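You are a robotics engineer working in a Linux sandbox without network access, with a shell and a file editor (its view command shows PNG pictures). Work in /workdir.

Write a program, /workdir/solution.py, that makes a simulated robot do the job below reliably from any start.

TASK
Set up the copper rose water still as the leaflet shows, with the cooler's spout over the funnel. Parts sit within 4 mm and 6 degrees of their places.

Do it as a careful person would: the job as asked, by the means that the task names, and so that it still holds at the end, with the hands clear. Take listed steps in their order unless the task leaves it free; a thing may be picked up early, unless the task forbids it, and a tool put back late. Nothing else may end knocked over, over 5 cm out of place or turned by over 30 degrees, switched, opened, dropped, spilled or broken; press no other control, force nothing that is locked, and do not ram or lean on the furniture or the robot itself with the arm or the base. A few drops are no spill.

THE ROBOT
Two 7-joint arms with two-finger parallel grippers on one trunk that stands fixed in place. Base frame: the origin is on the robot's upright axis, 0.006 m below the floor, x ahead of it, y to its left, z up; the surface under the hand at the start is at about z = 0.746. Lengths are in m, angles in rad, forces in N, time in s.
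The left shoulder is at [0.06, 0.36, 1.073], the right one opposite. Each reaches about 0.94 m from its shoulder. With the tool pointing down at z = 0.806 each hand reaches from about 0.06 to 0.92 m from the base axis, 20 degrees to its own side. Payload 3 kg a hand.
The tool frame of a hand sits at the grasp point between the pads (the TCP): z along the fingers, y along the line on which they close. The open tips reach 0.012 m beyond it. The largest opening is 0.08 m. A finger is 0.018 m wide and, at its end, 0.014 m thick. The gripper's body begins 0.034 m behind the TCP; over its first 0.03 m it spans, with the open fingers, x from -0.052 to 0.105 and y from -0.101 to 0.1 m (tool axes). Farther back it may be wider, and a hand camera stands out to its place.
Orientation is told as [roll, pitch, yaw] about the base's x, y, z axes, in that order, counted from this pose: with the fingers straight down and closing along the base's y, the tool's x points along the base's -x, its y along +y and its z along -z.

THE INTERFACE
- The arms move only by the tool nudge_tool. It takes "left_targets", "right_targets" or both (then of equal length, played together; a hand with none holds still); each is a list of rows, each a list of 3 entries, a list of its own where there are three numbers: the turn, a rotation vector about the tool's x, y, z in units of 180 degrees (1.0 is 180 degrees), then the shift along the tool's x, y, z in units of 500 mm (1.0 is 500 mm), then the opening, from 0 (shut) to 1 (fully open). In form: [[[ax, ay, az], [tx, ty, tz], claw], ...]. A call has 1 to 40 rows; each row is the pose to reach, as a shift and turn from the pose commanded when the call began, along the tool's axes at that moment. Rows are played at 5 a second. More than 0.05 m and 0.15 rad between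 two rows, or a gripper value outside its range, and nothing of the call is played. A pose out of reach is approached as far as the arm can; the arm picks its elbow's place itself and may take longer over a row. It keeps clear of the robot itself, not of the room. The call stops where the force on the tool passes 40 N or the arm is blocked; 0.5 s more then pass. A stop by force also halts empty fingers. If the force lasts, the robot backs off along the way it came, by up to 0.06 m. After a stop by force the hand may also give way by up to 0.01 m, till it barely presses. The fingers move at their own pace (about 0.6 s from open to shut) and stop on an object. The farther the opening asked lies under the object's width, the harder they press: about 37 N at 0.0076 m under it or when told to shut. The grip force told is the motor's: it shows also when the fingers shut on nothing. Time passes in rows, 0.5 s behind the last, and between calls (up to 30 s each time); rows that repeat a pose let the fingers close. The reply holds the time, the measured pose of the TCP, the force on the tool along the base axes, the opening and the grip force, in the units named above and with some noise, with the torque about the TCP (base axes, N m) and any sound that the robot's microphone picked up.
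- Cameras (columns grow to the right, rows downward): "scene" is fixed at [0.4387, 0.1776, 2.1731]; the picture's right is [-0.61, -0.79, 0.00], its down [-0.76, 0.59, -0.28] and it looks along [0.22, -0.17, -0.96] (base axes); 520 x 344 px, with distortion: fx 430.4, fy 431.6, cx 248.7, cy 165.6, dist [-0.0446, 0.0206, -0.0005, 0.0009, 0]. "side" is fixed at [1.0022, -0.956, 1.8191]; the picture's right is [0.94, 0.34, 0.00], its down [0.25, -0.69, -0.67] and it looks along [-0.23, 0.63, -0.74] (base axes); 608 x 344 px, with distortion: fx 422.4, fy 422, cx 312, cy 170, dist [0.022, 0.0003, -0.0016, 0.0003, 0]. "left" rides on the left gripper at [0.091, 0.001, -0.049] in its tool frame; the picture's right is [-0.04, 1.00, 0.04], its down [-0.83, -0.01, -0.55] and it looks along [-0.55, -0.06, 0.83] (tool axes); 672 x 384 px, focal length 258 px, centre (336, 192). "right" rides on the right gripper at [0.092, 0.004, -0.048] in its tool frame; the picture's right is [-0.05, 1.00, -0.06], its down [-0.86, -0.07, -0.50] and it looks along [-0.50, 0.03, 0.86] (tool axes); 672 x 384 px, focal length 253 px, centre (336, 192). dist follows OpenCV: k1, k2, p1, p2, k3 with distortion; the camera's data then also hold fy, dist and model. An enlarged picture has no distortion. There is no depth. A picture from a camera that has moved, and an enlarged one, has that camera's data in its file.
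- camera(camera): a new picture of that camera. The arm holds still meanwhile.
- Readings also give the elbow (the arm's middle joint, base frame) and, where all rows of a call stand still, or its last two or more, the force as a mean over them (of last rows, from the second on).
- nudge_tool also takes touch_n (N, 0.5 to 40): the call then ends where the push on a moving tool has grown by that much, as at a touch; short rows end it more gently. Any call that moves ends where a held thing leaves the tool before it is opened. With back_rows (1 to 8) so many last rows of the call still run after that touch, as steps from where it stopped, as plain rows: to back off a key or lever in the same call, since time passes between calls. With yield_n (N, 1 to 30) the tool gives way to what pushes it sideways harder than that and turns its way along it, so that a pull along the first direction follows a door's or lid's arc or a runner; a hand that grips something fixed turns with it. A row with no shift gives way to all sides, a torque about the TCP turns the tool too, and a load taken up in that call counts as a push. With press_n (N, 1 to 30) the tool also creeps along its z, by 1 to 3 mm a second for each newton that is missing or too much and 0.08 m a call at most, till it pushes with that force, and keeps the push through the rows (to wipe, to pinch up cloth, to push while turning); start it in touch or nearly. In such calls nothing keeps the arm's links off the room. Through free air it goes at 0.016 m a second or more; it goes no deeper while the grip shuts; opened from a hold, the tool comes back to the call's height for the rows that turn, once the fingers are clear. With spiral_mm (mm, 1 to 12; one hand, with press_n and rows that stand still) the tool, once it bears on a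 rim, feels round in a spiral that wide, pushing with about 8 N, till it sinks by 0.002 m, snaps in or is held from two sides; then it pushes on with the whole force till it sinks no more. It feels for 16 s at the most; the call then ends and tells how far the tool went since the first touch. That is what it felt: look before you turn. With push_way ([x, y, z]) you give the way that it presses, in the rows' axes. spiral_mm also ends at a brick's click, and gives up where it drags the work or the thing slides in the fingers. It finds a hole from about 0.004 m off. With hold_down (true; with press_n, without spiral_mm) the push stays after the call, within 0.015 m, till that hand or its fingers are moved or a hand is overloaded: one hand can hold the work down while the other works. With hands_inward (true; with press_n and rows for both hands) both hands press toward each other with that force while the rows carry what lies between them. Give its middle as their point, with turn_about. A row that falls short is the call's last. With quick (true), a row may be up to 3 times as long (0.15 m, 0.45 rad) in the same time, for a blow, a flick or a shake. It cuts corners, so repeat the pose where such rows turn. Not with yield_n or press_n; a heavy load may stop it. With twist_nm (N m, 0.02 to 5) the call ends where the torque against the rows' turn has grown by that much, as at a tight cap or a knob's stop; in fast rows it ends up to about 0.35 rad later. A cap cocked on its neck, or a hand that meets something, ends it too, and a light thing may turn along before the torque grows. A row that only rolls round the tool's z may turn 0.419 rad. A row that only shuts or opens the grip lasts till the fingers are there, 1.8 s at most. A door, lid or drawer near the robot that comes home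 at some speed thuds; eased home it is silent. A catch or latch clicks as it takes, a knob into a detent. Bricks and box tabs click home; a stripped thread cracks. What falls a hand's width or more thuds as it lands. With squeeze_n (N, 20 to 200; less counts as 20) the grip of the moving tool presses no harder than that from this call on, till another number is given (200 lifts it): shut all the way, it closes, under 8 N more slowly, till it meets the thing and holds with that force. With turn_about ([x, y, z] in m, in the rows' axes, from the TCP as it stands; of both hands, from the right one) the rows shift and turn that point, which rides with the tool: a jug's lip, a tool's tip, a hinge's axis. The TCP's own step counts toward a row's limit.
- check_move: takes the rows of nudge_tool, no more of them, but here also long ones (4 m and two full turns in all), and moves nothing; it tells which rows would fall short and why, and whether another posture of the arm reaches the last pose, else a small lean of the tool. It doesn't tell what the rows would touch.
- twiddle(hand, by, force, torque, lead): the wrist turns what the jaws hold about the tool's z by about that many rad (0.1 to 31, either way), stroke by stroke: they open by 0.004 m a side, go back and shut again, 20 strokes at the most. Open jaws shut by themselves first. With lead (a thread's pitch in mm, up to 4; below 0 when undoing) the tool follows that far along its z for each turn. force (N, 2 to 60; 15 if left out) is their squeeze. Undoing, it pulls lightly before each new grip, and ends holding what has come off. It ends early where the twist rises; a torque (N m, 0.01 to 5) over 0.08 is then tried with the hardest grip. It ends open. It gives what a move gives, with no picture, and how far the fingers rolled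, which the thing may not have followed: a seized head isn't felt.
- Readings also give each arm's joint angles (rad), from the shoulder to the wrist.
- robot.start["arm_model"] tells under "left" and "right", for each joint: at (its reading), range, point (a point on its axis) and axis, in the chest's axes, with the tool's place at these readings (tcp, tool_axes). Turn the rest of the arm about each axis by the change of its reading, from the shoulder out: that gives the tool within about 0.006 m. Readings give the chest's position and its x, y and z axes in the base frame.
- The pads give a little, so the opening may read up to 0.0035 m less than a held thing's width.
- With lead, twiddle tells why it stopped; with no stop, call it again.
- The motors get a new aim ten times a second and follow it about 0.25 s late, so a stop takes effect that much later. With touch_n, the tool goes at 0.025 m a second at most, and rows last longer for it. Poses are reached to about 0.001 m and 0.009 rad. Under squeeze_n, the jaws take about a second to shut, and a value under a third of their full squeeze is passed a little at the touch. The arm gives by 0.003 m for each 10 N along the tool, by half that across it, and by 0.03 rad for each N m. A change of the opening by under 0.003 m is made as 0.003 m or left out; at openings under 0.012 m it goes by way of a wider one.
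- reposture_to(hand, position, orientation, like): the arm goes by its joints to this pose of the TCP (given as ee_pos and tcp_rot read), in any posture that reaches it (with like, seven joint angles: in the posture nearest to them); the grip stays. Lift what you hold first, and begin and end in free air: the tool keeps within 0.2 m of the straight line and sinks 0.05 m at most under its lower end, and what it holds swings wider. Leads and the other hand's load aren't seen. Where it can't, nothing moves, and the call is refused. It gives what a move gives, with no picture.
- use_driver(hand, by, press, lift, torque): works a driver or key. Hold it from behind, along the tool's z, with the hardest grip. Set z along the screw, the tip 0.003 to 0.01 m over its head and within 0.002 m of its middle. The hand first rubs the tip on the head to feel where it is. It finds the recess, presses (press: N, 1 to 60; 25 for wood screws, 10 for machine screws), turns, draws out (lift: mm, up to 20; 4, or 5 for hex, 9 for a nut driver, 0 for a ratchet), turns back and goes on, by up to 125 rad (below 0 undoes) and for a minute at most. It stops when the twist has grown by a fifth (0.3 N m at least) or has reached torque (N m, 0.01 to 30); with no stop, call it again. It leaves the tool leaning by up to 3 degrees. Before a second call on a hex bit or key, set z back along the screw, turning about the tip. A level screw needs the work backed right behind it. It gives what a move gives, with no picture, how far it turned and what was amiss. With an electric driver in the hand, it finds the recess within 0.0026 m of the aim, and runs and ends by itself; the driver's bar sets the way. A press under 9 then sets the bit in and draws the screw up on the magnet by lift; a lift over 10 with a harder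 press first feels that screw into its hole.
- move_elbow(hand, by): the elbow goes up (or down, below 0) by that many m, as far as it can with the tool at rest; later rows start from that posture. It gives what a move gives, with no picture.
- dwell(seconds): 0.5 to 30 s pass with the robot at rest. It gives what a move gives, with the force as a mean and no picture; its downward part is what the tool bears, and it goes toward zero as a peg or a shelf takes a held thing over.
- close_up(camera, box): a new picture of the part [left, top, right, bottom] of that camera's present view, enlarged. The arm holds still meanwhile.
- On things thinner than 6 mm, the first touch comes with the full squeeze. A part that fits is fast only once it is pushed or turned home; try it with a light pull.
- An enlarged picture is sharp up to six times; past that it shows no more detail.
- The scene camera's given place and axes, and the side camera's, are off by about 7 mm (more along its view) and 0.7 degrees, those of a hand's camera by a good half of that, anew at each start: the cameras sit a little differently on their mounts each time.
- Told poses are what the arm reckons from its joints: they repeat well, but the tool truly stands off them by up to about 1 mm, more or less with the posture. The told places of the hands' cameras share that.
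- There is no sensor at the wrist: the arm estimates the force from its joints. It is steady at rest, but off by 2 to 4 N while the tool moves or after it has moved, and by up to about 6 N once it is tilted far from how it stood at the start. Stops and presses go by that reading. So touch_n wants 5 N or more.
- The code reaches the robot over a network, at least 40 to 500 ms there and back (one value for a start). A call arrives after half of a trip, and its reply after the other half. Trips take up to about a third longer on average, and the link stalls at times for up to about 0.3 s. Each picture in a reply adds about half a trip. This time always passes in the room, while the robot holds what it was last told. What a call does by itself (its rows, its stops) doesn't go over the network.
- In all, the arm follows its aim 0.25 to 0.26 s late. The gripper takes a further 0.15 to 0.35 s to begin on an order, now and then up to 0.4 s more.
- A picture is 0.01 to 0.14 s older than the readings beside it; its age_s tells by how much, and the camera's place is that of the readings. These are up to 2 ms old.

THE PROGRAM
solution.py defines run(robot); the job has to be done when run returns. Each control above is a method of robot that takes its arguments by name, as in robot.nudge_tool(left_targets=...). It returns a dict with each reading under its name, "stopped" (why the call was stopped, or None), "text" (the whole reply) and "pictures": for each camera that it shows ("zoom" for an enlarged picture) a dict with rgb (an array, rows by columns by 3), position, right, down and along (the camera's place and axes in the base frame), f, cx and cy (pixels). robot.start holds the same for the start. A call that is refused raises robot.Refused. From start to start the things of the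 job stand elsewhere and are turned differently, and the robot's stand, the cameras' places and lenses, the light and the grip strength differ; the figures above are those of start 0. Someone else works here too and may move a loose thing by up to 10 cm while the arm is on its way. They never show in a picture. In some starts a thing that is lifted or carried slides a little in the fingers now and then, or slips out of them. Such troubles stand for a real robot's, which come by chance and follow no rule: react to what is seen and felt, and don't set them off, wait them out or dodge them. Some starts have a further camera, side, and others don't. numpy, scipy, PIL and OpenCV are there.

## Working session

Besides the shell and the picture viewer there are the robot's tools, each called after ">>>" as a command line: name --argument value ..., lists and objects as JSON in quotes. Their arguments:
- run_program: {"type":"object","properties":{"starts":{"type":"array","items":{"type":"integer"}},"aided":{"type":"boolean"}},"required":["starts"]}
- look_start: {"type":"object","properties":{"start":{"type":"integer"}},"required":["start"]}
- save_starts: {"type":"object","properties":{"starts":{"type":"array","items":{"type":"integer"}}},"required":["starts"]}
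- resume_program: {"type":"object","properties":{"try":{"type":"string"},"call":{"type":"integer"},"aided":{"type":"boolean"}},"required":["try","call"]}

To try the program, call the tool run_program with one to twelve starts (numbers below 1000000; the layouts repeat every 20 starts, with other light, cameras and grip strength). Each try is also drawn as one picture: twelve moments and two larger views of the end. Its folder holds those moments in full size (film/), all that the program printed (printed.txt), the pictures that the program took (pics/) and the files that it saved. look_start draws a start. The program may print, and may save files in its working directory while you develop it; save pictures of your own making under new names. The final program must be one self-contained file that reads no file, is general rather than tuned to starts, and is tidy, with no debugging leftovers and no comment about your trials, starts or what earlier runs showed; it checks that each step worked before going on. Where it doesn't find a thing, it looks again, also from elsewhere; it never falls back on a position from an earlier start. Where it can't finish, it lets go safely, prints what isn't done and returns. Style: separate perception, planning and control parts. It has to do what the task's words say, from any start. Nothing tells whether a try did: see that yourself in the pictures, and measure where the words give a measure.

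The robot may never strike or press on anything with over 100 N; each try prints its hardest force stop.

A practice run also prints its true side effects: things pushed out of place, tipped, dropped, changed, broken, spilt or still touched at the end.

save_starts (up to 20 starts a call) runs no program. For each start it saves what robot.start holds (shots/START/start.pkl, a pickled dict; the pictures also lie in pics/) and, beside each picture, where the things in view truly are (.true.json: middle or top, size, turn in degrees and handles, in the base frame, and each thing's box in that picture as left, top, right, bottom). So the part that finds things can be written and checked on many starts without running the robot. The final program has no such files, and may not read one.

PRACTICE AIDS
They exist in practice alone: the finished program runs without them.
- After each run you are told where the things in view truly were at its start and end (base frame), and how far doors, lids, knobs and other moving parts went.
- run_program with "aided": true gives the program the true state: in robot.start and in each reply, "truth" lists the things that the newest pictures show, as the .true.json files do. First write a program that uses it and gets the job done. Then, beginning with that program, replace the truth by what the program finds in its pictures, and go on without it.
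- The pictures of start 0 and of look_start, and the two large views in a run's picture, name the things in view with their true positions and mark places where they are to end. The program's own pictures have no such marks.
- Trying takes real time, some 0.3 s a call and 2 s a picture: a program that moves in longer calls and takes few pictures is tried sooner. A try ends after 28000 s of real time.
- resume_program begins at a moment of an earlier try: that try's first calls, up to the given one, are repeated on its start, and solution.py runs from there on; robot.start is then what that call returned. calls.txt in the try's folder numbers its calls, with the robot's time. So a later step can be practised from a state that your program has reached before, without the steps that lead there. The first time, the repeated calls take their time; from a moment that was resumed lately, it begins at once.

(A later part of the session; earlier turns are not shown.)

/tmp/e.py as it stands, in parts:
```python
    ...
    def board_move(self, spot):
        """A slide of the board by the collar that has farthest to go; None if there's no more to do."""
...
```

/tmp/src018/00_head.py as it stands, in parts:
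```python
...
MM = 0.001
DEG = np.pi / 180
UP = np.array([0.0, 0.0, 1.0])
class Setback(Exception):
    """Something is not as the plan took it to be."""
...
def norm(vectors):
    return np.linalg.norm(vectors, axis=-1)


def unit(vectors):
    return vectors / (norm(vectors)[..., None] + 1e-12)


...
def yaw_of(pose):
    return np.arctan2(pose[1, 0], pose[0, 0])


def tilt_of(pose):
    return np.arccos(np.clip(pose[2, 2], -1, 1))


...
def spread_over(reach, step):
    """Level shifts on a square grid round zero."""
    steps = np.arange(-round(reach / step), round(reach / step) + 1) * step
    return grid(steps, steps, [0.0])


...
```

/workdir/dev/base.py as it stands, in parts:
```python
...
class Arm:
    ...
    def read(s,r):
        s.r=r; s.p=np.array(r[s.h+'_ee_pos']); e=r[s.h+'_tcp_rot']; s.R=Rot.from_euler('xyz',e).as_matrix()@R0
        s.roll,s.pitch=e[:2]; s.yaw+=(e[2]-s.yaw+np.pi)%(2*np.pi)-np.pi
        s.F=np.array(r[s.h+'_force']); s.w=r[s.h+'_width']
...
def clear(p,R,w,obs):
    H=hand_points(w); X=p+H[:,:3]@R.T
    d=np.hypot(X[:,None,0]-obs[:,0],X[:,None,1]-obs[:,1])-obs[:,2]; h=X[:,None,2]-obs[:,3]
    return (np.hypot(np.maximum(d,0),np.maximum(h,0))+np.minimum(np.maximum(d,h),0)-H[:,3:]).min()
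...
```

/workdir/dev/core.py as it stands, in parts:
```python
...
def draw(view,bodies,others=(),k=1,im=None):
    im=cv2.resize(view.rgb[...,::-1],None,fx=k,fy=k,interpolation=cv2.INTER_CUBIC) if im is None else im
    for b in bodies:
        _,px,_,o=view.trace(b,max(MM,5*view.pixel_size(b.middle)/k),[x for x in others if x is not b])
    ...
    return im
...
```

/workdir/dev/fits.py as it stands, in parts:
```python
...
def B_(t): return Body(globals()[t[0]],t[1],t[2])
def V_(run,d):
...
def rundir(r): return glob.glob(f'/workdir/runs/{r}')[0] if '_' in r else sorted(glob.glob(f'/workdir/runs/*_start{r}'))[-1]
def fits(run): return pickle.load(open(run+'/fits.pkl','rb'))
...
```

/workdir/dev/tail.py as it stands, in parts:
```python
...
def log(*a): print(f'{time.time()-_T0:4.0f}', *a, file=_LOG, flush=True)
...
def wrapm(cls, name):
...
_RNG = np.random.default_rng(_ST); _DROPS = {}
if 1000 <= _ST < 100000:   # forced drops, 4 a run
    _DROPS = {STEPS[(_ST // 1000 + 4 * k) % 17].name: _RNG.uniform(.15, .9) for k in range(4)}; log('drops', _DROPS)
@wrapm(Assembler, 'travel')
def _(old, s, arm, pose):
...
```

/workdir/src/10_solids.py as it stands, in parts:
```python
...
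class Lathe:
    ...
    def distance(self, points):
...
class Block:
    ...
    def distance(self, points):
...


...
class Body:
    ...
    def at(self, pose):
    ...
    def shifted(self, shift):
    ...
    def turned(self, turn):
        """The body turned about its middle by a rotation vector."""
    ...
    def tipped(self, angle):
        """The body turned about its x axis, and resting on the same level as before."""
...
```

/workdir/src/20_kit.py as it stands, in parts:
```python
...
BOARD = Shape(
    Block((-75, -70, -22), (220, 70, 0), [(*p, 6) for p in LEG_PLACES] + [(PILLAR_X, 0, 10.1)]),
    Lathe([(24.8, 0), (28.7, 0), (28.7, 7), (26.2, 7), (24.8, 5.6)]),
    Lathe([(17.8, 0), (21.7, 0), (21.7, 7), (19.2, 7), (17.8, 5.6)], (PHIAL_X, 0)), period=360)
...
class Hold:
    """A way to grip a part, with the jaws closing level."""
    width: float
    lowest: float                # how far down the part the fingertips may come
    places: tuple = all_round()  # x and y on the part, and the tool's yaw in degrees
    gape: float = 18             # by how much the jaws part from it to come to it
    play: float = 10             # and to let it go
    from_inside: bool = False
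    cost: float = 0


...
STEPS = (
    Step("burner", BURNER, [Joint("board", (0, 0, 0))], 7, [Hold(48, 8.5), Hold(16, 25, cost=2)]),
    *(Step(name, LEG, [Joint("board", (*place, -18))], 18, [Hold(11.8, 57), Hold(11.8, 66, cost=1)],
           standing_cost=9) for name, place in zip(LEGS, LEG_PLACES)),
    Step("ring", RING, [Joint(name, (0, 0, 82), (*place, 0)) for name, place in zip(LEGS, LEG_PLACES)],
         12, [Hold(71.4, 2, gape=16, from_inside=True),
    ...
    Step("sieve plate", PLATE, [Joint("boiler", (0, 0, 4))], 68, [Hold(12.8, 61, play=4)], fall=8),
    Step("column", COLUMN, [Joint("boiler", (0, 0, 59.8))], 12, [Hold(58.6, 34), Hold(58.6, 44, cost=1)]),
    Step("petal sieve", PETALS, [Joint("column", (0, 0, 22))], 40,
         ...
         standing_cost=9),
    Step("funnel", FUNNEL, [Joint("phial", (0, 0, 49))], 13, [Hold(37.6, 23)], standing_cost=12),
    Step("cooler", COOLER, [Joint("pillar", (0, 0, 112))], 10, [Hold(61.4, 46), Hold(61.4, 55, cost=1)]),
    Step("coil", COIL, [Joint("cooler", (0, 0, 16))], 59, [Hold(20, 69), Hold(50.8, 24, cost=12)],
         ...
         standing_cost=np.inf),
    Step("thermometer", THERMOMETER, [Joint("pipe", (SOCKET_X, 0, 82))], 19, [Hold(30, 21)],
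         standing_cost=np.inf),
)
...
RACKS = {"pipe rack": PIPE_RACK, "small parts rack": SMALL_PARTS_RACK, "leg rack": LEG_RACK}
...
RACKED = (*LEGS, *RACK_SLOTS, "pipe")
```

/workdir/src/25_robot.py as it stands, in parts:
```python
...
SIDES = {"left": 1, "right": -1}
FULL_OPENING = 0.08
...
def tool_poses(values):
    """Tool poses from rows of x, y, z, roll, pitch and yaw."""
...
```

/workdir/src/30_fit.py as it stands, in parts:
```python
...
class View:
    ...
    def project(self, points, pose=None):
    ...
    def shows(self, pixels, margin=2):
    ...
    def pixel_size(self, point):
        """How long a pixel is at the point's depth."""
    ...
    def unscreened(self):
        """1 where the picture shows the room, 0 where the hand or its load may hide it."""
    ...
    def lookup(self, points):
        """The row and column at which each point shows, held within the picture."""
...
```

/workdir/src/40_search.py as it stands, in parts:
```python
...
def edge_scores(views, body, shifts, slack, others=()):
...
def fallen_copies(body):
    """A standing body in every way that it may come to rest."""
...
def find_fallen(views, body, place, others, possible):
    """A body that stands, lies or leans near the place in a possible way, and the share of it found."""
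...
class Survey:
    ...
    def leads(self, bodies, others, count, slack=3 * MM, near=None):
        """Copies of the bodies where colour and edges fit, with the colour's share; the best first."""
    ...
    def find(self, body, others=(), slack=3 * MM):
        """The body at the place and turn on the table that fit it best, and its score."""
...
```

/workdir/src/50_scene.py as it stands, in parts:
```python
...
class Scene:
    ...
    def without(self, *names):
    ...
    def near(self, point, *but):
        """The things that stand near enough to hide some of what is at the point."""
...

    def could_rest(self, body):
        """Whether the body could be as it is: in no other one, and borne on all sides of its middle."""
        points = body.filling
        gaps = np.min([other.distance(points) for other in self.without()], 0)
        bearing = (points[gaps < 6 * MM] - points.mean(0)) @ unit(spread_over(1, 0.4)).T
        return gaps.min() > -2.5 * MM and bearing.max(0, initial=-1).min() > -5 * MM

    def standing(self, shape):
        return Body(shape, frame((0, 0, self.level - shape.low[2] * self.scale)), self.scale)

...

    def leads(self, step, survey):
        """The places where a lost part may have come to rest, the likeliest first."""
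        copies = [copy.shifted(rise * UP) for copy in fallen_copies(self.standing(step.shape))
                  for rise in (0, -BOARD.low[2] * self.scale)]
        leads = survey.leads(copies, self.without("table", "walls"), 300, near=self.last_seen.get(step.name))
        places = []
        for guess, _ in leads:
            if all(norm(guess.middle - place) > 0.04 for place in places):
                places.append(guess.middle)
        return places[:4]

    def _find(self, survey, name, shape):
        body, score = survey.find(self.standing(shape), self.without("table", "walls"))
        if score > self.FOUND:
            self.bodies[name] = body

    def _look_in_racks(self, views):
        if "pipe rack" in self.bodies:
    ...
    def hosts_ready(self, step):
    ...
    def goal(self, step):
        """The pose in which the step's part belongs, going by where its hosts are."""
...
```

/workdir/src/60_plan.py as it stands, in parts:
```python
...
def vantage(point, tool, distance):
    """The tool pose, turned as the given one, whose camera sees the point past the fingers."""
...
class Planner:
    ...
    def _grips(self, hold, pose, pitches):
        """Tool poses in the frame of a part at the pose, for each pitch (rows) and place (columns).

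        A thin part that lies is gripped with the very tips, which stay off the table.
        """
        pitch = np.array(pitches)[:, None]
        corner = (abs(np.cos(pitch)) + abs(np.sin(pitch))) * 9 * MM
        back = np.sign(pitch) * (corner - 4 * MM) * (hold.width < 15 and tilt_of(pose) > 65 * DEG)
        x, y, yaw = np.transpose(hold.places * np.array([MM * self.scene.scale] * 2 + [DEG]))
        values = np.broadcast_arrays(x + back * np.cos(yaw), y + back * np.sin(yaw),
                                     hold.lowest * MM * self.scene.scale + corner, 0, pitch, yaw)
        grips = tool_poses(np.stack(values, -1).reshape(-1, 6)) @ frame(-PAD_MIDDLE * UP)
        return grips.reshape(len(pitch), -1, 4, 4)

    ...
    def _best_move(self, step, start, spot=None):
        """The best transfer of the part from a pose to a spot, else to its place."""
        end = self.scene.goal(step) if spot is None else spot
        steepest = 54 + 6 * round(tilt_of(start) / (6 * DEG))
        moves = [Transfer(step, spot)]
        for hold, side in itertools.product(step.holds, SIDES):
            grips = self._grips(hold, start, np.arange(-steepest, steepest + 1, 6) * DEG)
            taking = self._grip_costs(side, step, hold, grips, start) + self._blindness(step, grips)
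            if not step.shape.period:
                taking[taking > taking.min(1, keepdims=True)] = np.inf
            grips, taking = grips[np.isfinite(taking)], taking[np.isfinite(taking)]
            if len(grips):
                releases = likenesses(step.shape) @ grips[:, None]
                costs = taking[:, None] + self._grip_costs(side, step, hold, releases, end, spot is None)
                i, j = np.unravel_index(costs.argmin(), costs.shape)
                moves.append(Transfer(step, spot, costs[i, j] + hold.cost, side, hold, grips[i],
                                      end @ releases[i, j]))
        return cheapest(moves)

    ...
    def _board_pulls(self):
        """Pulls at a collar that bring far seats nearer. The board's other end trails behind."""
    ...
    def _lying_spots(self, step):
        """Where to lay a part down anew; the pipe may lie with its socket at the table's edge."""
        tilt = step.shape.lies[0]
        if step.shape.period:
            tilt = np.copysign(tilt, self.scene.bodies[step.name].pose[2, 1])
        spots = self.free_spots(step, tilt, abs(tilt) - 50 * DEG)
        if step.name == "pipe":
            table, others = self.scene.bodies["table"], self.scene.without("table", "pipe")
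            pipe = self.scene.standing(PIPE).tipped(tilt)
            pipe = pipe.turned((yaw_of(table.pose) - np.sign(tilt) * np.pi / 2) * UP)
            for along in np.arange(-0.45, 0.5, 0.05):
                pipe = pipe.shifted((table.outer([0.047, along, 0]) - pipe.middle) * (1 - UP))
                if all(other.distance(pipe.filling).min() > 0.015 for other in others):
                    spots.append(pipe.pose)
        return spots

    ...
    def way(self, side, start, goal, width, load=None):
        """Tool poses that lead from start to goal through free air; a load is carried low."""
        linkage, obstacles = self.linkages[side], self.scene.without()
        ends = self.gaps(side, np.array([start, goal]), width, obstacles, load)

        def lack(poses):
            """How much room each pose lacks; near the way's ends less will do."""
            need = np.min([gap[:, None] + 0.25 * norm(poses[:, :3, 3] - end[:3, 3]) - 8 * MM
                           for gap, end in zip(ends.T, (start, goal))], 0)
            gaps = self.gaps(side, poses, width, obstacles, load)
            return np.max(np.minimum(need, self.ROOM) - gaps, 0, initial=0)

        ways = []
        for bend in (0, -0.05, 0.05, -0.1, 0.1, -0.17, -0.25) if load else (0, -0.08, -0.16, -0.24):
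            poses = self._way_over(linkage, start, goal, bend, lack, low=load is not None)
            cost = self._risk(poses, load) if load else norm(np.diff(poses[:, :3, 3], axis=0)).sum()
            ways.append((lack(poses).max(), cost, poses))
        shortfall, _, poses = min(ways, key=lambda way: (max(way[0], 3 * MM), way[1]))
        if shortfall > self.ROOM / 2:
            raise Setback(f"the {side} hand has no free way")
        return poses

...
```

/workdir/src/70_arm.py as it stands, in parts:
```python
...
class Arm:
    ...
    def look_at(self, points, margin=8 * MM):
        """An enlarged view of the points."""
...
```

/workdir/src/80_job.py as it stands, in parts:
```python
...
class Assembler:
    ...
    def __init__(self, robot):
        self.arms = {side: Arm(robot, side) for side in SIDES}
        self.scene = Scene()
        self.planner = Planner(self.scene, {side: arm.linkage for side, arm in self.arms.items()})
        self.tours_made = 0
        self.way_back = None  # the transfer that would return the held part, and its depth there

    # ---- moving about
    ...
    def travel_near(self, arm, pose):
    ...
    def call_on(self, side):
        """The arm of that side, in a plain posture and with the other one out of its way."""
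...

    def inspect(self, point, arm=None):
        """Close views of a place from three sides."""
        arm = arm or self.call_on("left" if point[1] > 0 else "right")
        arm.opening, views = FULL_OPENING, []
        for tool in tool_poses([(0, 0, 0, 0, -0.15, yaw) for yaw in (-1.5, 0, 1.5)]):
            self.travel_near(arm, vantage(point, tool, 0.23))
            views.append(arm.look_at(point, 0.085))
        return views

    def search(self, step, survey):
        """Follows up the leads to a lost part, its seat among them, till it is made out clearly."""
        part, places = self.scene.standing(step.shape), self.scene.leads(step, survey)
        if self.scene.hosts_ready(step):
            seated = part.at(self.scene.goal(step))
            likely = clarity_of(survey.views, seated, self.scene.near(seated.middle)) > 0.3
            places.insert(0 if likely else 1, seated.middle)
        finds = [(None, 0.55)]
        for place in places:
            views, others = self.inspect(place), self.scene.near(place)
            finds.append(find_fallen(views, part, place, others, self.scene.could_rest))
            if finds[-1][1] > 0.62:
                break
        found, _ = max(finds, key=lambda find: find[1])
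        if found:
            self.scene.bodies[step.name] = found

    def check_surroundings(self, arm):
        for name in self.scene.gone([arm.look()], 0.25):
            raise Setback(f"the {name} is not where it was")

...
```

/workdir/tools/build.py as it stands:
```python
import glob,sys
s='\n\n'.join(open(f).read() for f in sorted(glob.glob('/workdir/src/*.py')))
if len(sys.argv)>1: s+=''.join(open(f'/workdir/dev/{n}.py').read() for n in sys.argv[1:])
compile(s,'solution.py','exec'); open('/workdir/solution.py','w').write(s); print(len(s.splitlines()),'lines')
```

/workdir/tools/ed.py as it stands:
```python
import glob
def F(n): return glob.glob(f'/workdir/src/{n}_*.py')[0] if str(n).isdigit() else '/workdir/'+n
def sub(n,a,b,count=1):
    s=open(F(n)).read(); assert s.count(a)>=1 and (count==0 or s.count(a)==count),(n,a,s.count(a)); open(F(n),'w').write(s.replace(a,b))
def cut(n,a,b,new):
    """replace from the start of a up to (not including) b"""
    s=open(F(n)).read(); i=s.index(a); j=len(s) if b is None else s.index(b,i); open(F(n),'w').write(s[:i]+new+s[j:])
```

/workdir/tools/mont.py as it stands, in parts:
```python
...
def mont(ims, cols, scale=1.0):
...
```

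```bash
cd /workdir && sed -n '/^class Block/,/^class Tube/p' src/10_solids.py; grep -E 'SETBACK|NOTE' runs/022_start3[567]/log.txt | cut -c1-140; cd dev; cat > r1.py <<'E'
from fits import *
ims=[]
def crop(v,bs,c,rad):
    im=draw(v,bs,bs,k=2); c=(v.project(c)+.5)*2; s=2*rad/v.pixel_size(bs[0].middle); k=400/(2*s)
    return cv2.warpAffine(im,np.array([[k,0,250-k*c[0]],[0,k,200-k*c[1]]]),(500,400),flags=cv2.INTER_AREA)
for r,name,rack in [('022_start33','third leg','leg rack'),('022_start33','thermometer','small parts rack'),('022_start33','pipe','pipe rack')]:
    run=rundir(r); F,_=fits(run); st=[g for g in F if g['kind']=='stock'][-1]; b=B_(st['bodies'][rack])
    V=[V_(run,d) for d in st['views']]; V=[v for v in V if v.shows(v.project(b.corners)).all() and v.unscreened[v.lookup(b.corners)].all()]; V.sort(key=lambda v:v.pixel_size(b.middle)*norm(v.eye-b.middle)**2)
    ims+=[crop(v,[b],b.middle,.1) for v in V[:1]]
cv2.imwrite('/workdir/pics/m.png',mont(ims,3,1))
E
python r1.py
```

```text
class Block:
    """A block with round holes (x, y, radius) in its top."""

    def __init__(self, low, high, holes=()):
        self.low, self.high = np.array(low, float) * MM, np.array(high, float) * MM
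        self.holes = np.array(holes, float) * MM

    def edges(self, eye, step):
        bounds = np.array([self.low, self.high])
        front = np.array([eye < self.low, eye > self.high])
        found = []
        for axis, i, j in itertools.product(range(3), (0, 1), (0, 1)):
            u, v = (axis + 1) % 3, (axis + 2) % 3
            if front[i, u] or front[j, v]:
                line = bounds.copy()
                line[:, u], line[:, v] = bounds[i, u], bounds[j, v]
                found.append(line_edge(*line, step, front[i, u] != front[j, v]))
        for x, y, radius in self.holes:
            points, along, _ = circle_edge(np.array([x, y, self.high[2]]), radius, step)
            found.append((points, along, np.ones(len(points), bool)))
        return joined(found)

    def distance(self, points):
        beyond = np.maximum(self.low - points, points - self.high)
        return norm(np.maximum(beyond, 0)) + np.minimum(beyond.max(-1), 0)


class Tube:
runs/022_start35/log.txt: 604 SETBACK the dome is not where it was
runs/022_start35/log.txt: 687   NOTE fallen #94 DOME q 0.81 [721.4 404.  768.7] tilt 0
runs/022_start36/log.txt: 588   load #73 q 0.88 rot [-0.2  0.4 -0. ] foot [0.2 0.  3. ] tilt [0.3 0.2] NOTE petal sieve slid
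```

View /workdir/pics/m.png

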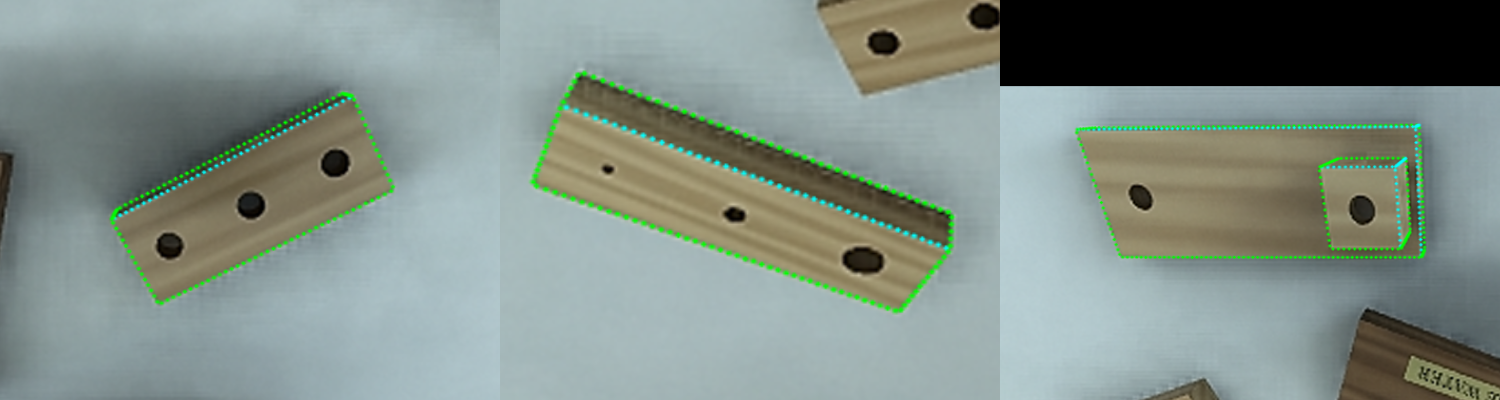

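```bash
cd /workdir && PYTHONPATH=tools python - <<'E'
from ed import *
cut('50','    def could_rest(self, body):','    def standing(','''    def could_rest(self, name, body):
        """Whether a part could be as the body is: in nothing but a slot, and borne on all sides."""
        points = body.filling
        slotted = ("board", *RACKS) if name in RACKED and tilt_of(body.pose) < 15 * DEG else ()
        gaps = np.min([np.maximum(other.distance(points), 0 if other_name in slotted else -1)
                       for other_name, other in self.bodies.items()], 0)
        bearing = (points[gaps < 6 * MM] - points.mean(0)) @ unit(spread_over(1, 0.5)).T
        return gaps.min() > -2.5 * MM and bearing.max(0, initial=-1).min() > -5 * MM

''')
cut('50','    def leads(self, step, survey):','    def _find(','''    def leads(self, step, survey):
        """The places where a lost part may have come to rest, the likeliest first."""
        part, places = self.standing(step.shape), []
        copies = [copy.shifted(rise * UP) for copy in fallen_copies(part)
                  for rise in (0, -BOARD.low[2] * self.scale)]
        others = self.without("table", "walls")
        for guess, _ in survey.leads(copies, others, 300, near=self.last_seen.get(step.name)):
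            if all(norm(guess.middle - place) > 0.04 for place in places):
                places.append(guess.middle)
        seats = [self.goal(step)] if self.hosts_ready(step) else []
        seats += [self.homes[step.name]] if step.name in RACKED and step.name in self.homes else []
        for body in map(part.at, seats):
            score = edge_scores(survey.views, body, spread_over(4 * MM, MM), MM, self.near(body.middle)).max()
            places.insert(0 if score > self.FOUND else 1, body.middle)
        return places

''')
cut('80','    def inspect(self','    def check_surroundings(','''    def inspect(self, point, arm=None):
        """Close views of a place from three sides, or from as near to them as the hand gets."""
        arm = arm or self.call_on("left" if point[1] > 0 else "right")
        arm.opening, views = FULL_OPENING, []
        for tool in tool_poses([(0, 0, 0, 0, -0.15, yaw) for yaw in (-1.5, 0, 1.5)]):
            with suppress(NoWay):
                self.travel_near(arm, vantage(point, tool, 0.23))
            views.append(arm.look_at(point, 0.085))
        return views

    def search(self, step, survey):
        """Follows up the leads to a lost part, fresh ones first, till it is made out clearly."""
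        def visits(place):
            return sum(norm(place - other) < 0.02 for other in self.searched[step.name])

        part, possible = self.scene.standing(step.shape), partial(self.scene.could_rest, step.name)
        finds = [(None, 0.55)]
        for place in sorted(self.scene.leads(step, survey), key=visits)[:5]:
            self.searched[step.name].append(place)
            finds.append(find_fallen(self.inspect(place), part, place, self.scene.near(place), possible))
            if finds[-1][1] > 0.62:
                break
        found, _ = max(finds, key=lambda find: find[1])
        if found:
            self.scene.bodies[step.name] = found
            self.searched[step.name].clear()

''')
sub('80','''        self.tours_made = 0
''','''        self.tours_made = 0
        self.searched = defaultdict(list)  # for each lost part, where it was looked for in vain
''')
sub('60','raise Setback(f"the {side} hand has no free way")','raise NoWay(f"the {side} hand has no free way")')
E
sed -n 1,40p src/00_head.py
python - <<'E'
import glob,re
for p in sorted(glob.glob('/workdir/runs/01[0-9]*/log.txt')+glob.glob('/workdir/runs/02*/log.txt')):
    L=open(p).read().split('\n'); cur='';g=None
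    for i,l in enumerate(L):
        if ' == ' in l: cur=l.split('== ')[1][:14]
        m=re.search(r"mv c\d+ t(\d+) .*?\[([^\]]*)\]",l)
        if m and "'touch_n': 10" in l: g=m
        if 'left the tool' in l and m and g: print(p[14:-8],cur,'dt',int(m[1])-int(g[1]),[round(float(a)-float(b)) for a,b in zip(m[2].split(),g[2].split())])
E
```

```text
"""Builds the copper rose water still from its loose parts, in the leaflet's order.

The file has four parts: models of the things, perception, planning and control.
Lengths are in metres, except in the tables of dimensions, which are in millimetres.
A pose is a 4 x 4 matrix in the robot's base frame.
"""
import itertools
from collections import Counter
from dataclasses import dataclass, field, replace
from functools import cached_property

import cv2
import numpy as np
from scipy import ndimage
from scipy.spatial.transform import Rotation

MM = 0.001
DEG = np.pi / 180
UP = np.array([0.0, 0.0, 1.0])


class Setback(Exception):
    """Something is not as the plan took it to be."""


def frame(origin=(0, 0, 0), yaw=0.0):
    """The upright pose at origin, turned by yaw."""
    pose = np.eye(4)
    pose[:2, :2] = [[np.cos(yaw), -np.sin(yaw)], [np.sin(yaw), np.cos(yaw)]]
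    pose[:3, 3] = origin
    return pose


def displaced(pose, shift, turn=None):
    """The pose shifted, and turned about its own origin, along the base axes."""
    pose = pose.copy()
    pose[:3, 3] += shift
    if turn is not None:
        pose[:3, :3] = Rotation.from_rotvec(turn).as_matrix() @ pose[:3, :3]
    return pose
017_start1 third leg righ dt 11 [176, 241, 116]
017_start4 second leg rig dt 8 [64, 133, 51]
018_start4 thermometer ri dt 10 [-157, 269, 52]
021_start14 boiler left ho dt 8 [28, -123, 29]
021_start14 cooler right h dt 5 [0, 0, 30]
022_start30 second leg rig dt 4 [0, 0, 33]
```

```bash
cd /workdir && PYTHONPATH=tools python - <<'E'
from ed import *
sub('00','from collections import Counter\n','from collections import Counter, defaultdict\nfrom contextlib import suppress\n')
sub('00','import cached_property','import cached_property, partial')
sub('00','''plan took it to be."""
''','''plan took it to be."""


class NoWay(Setback):
    """A hand can't get through free air to where it is wanted."""
''')
sub('20','''    from_inside: bool = False
''','''    from_inside: bool = False
    from_foot: bool = False      # for a part that is upside down
''')
sub('20','[Hold(58.6, 34), Hold(58.6, 44, cost=1)]),','\n         [Hold(58.6, 34), Hold(58.6, 44, cost=1), Hold(58.6, 28, from_foot=True)]),')
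sub('20','12, \n','12,\n')
sub('20','[Hold(37.6, 23)], standing_cost=12),','[Hold(37.6, 23), Hold(10, 12, from_foot=True)],\n         standing_cost=12),')
sub('20','10, [Hold(61.4, 46), Hold(61.4, 55, cost=1)]),','10,\n         [Hold(61.4, 46), Hold(61.4, 55, cost=1), Hold(61.4, 28, from_foot=True)]),')
sub('20','''19, [Hold(30, 21)],
         standing_cost=np.inf),''','''19,
         [Hold(30, 21), Hold(4.8, 16, from_foot=True)], standing_cost=np.inf),''')
sub('60','''        values = np.broadcast_arrays(x + back * np.cos(yaw), y + back * np.sin(yaw),
                                     hold.lowest * MM * self.scene.scale + corner, 0, pitch, yaw)
''','''        z = hold.lowest * MM * self.scene.scale + (-corner if hold.from_foot else corner)
        values = np.broadcast_arrays(x + back * np.cos(yaw), y + back * np.sin(yaw), z, 0, pitch, yaw)
''')
sub('60','(hold.width < 15 and tilt_of(pose) > 65 * DEG)','(hold.width < 15 and abs(pose[2, 2]) < 0.6)')
sub('60','''        for hold, side in itertools.product(step.holds, SIDES):
''','''        holds = [hold for hold in step.holds if hold.from_foot == (tilt_of(start) > 135 * DEG)]
        for hold, side in itertools.product(holds or step.holds, SIDES):
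''')
sub('60','''        tilt = step.shape.lies[0]
''','''        upside_down = tilt_of(self.scene.bodies[step.name].pose) > 135 * DEG
        tilt = 102 * DEG if upside_down else step.shape.lies[0]
''')
cut('dev/tail.py',"    _DROPS = {STEPS[","@wrapm(Assembler, 'travel')",'''    _SETS = {1: (1, 2, 3, 9, 12, 16), 2: (0, 11, 15), 3: (10, 13, 14, 16), 4: (11, 12, 15, 16), 5: (15,), 6: (16,), 7: (12, 16), 8: (4, 5, 6, 7, 8, 9), 9: (14, 15, 16)}
    _DROPS = {STEPS[k].name: _RNG.uniform(.05, .95) for k in _SETS[_ST // 1000 % 10]}; log('drops', _DROPS); Assembler.TRIES = 6
''')
E
cat dev/lying.py
```

```text
from plan import *
rng=np.random.default_rng(int(sys.argv[1])); R={}
only=sys.argv[2] if sys.argv[2]!='-' else ''
for st in map(int,sys.argv[3:]):
    S=scene_of(st); LK={h:Linkage(h,st0) for h in SIDES}; T=Planner(S,LK).board_move()
    if T: S.bodies['board']=S.bodies['board'].at(T.spot)
    for step in STEPS:
        g=S.goal(step)
        if len(step.shape.lies) and re.search(only,step.name):
            for k in range(200):
                u=rng.uniform(.2,.8); p=S.bodies[step.name].origin*u+g[:3,3]*(1-u)+rng.normal(0,.04,3); tilt=rng.choice([t for t in step.shape.lies if t<3])
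                b=S.standing(step.shape).tipped(tilt).turned(rng.uniform(0,6.28)*UP); b=b.shifted((p-b.middle)*(1-UP))
                room=min(o.distance(b.filling).min() for o in S.without('table',step.name))
                if room>0.012 and S.bodies['table'].inner(b.middle)[0]>.02: break
            S2=replace(S,bodies={**S.bodies,step.name:b}); P=Planner(S2,LK); o=''; t0=time.time()
            for k in range(5):
                T=P.transfer(step)
                if T.side is None or np.isinf(T.cost): 
                    tight=replace(step,holds=[replace(h,gape=7,play=min(h.play,6)) for h in step.holds]); b=S2.bodies[step.name]
                    ok=lambda bodies: np.isfinite(Planner(replace(S2,bodies=bodies),LK)._best_move(tight,b.pose,b.pose).cost)
                    o+=f'X[take ok,{len(P._lying_spots(tight))}]' if ok(S2.bodies) else f'X[{room*1e3:.0f}:'+','.join(n[:5] for n in S2.bodies if n!='table' and S2.bodies[n].distance(b.middle)<.15 and ok({k:v for k,v in S2.bodies.items() if k!=n}))+']'; break
                if T.spot is None: o+='P'; break
                o+='c' if T.step.name!=step.name else 's' if tilt_of(T.spot)<.1 else 'l'
                S2.bodies[T.step.name]=S2.bodies[T.step.name].at(T.spot)
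            R.setdefault(step.name,[]).append(o+(f'({time.time()-t0:.0f}s)' if time.time()-t0>20 else ''))
        S.bodies[step.name]=S.bodies[step.name].at(g); S.installed.append(step.name)
for n,v in R.items(): print(f'{n:12s}',*v)
```

```bash
cd /workdir && PYTHONPATH=tools python - <<'E'
from ed import *
sub('dev/lying.py','''; T=Planner(S,LK).board_move()
    if T: S.bodies['board']=S.bodies['board'].at(T.spot)
''','''; S.homes={n:b.pose for n,b in S.bodies.items()}
    for T in Planner(S,LK)._board_pulls(): S.bodies['board']=S.bodies['board'].at(T.spot); break
''')
sub('dev/lying.py','[t for t in step.shape.lies if t<3]','step.shape.lies')
sub('dev/lying.py',"o=''; t0","o=f'{tilt/DEG:.0f}'; t0")
sub('dev/lying.py','''.at(T.spot)
            R.set''','''.at(T.spot)
                if abs(tilt_of(T.spot)-102*DEG)<.02:
                    b=S2.bodies[T.step.name]; c=S.standing(step.shape).tipped(np.copysign(62.5*DEG if step.name=='funnel' else 90*DEG,b.pose[2,1])).turned(yaw_of(b.pose)*UP); S2.bodies[T.step.name]=c.shifted((b.middle-c.middle)*(1-UP))
            R.set''')
E
(timeout 560 python dev/lying.py 1 'funnel|thermo|cooler|column|pipe' 0 2 4 6 > /tmp/a.txt 2>&1 & timeout 560 python dev/lying.py 2 'funnel|thermo|cooler|column|pipe' 9 11 13 16 > /tmp/b.txt 2>&1; wait; cat /tmp/a.txt /tmp/b.txt)
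```

```text
column       180lP 90P 90P 90P
funnel       180lP 63P 180lP 63cP
cooler       90sP 180X[take ok,5] 180X[take ok,4] -90sP
pipe         -88lP -88X[-9:] -88lP 88X[20:]
thermometer  57P 90P 180lP 57P
column       180lP 90P 180lP 90X[take ok,4]
funnel       63P 63cP 180lP 63P
cooler       180X[take ok,4] 180X[take ok,5](25s) 180X[take ok,4](40s) 90sP
pipe         -88X[15:] -88lP -88lP 88X[16:]
thermometer  180lP 90P 57X[27:board,funne] 57P
```

```bash
cd /workdir && PYTHONPATH=tools python - <<'E'
from ed import *
sub('20','10,\n         [Hold(61.4, 46), Hold(61.4, 55, cost=1), Hold(61.4, 28, from_foot=True)]),','10, [Hold(61.4, 46), Hold(61.4, 55, cost=1)]),')
E
python tools/build.py tail && cd /tmp && python -c "exec(open('/workdir/solution.py').read())"
```

```text
2245 lines
```

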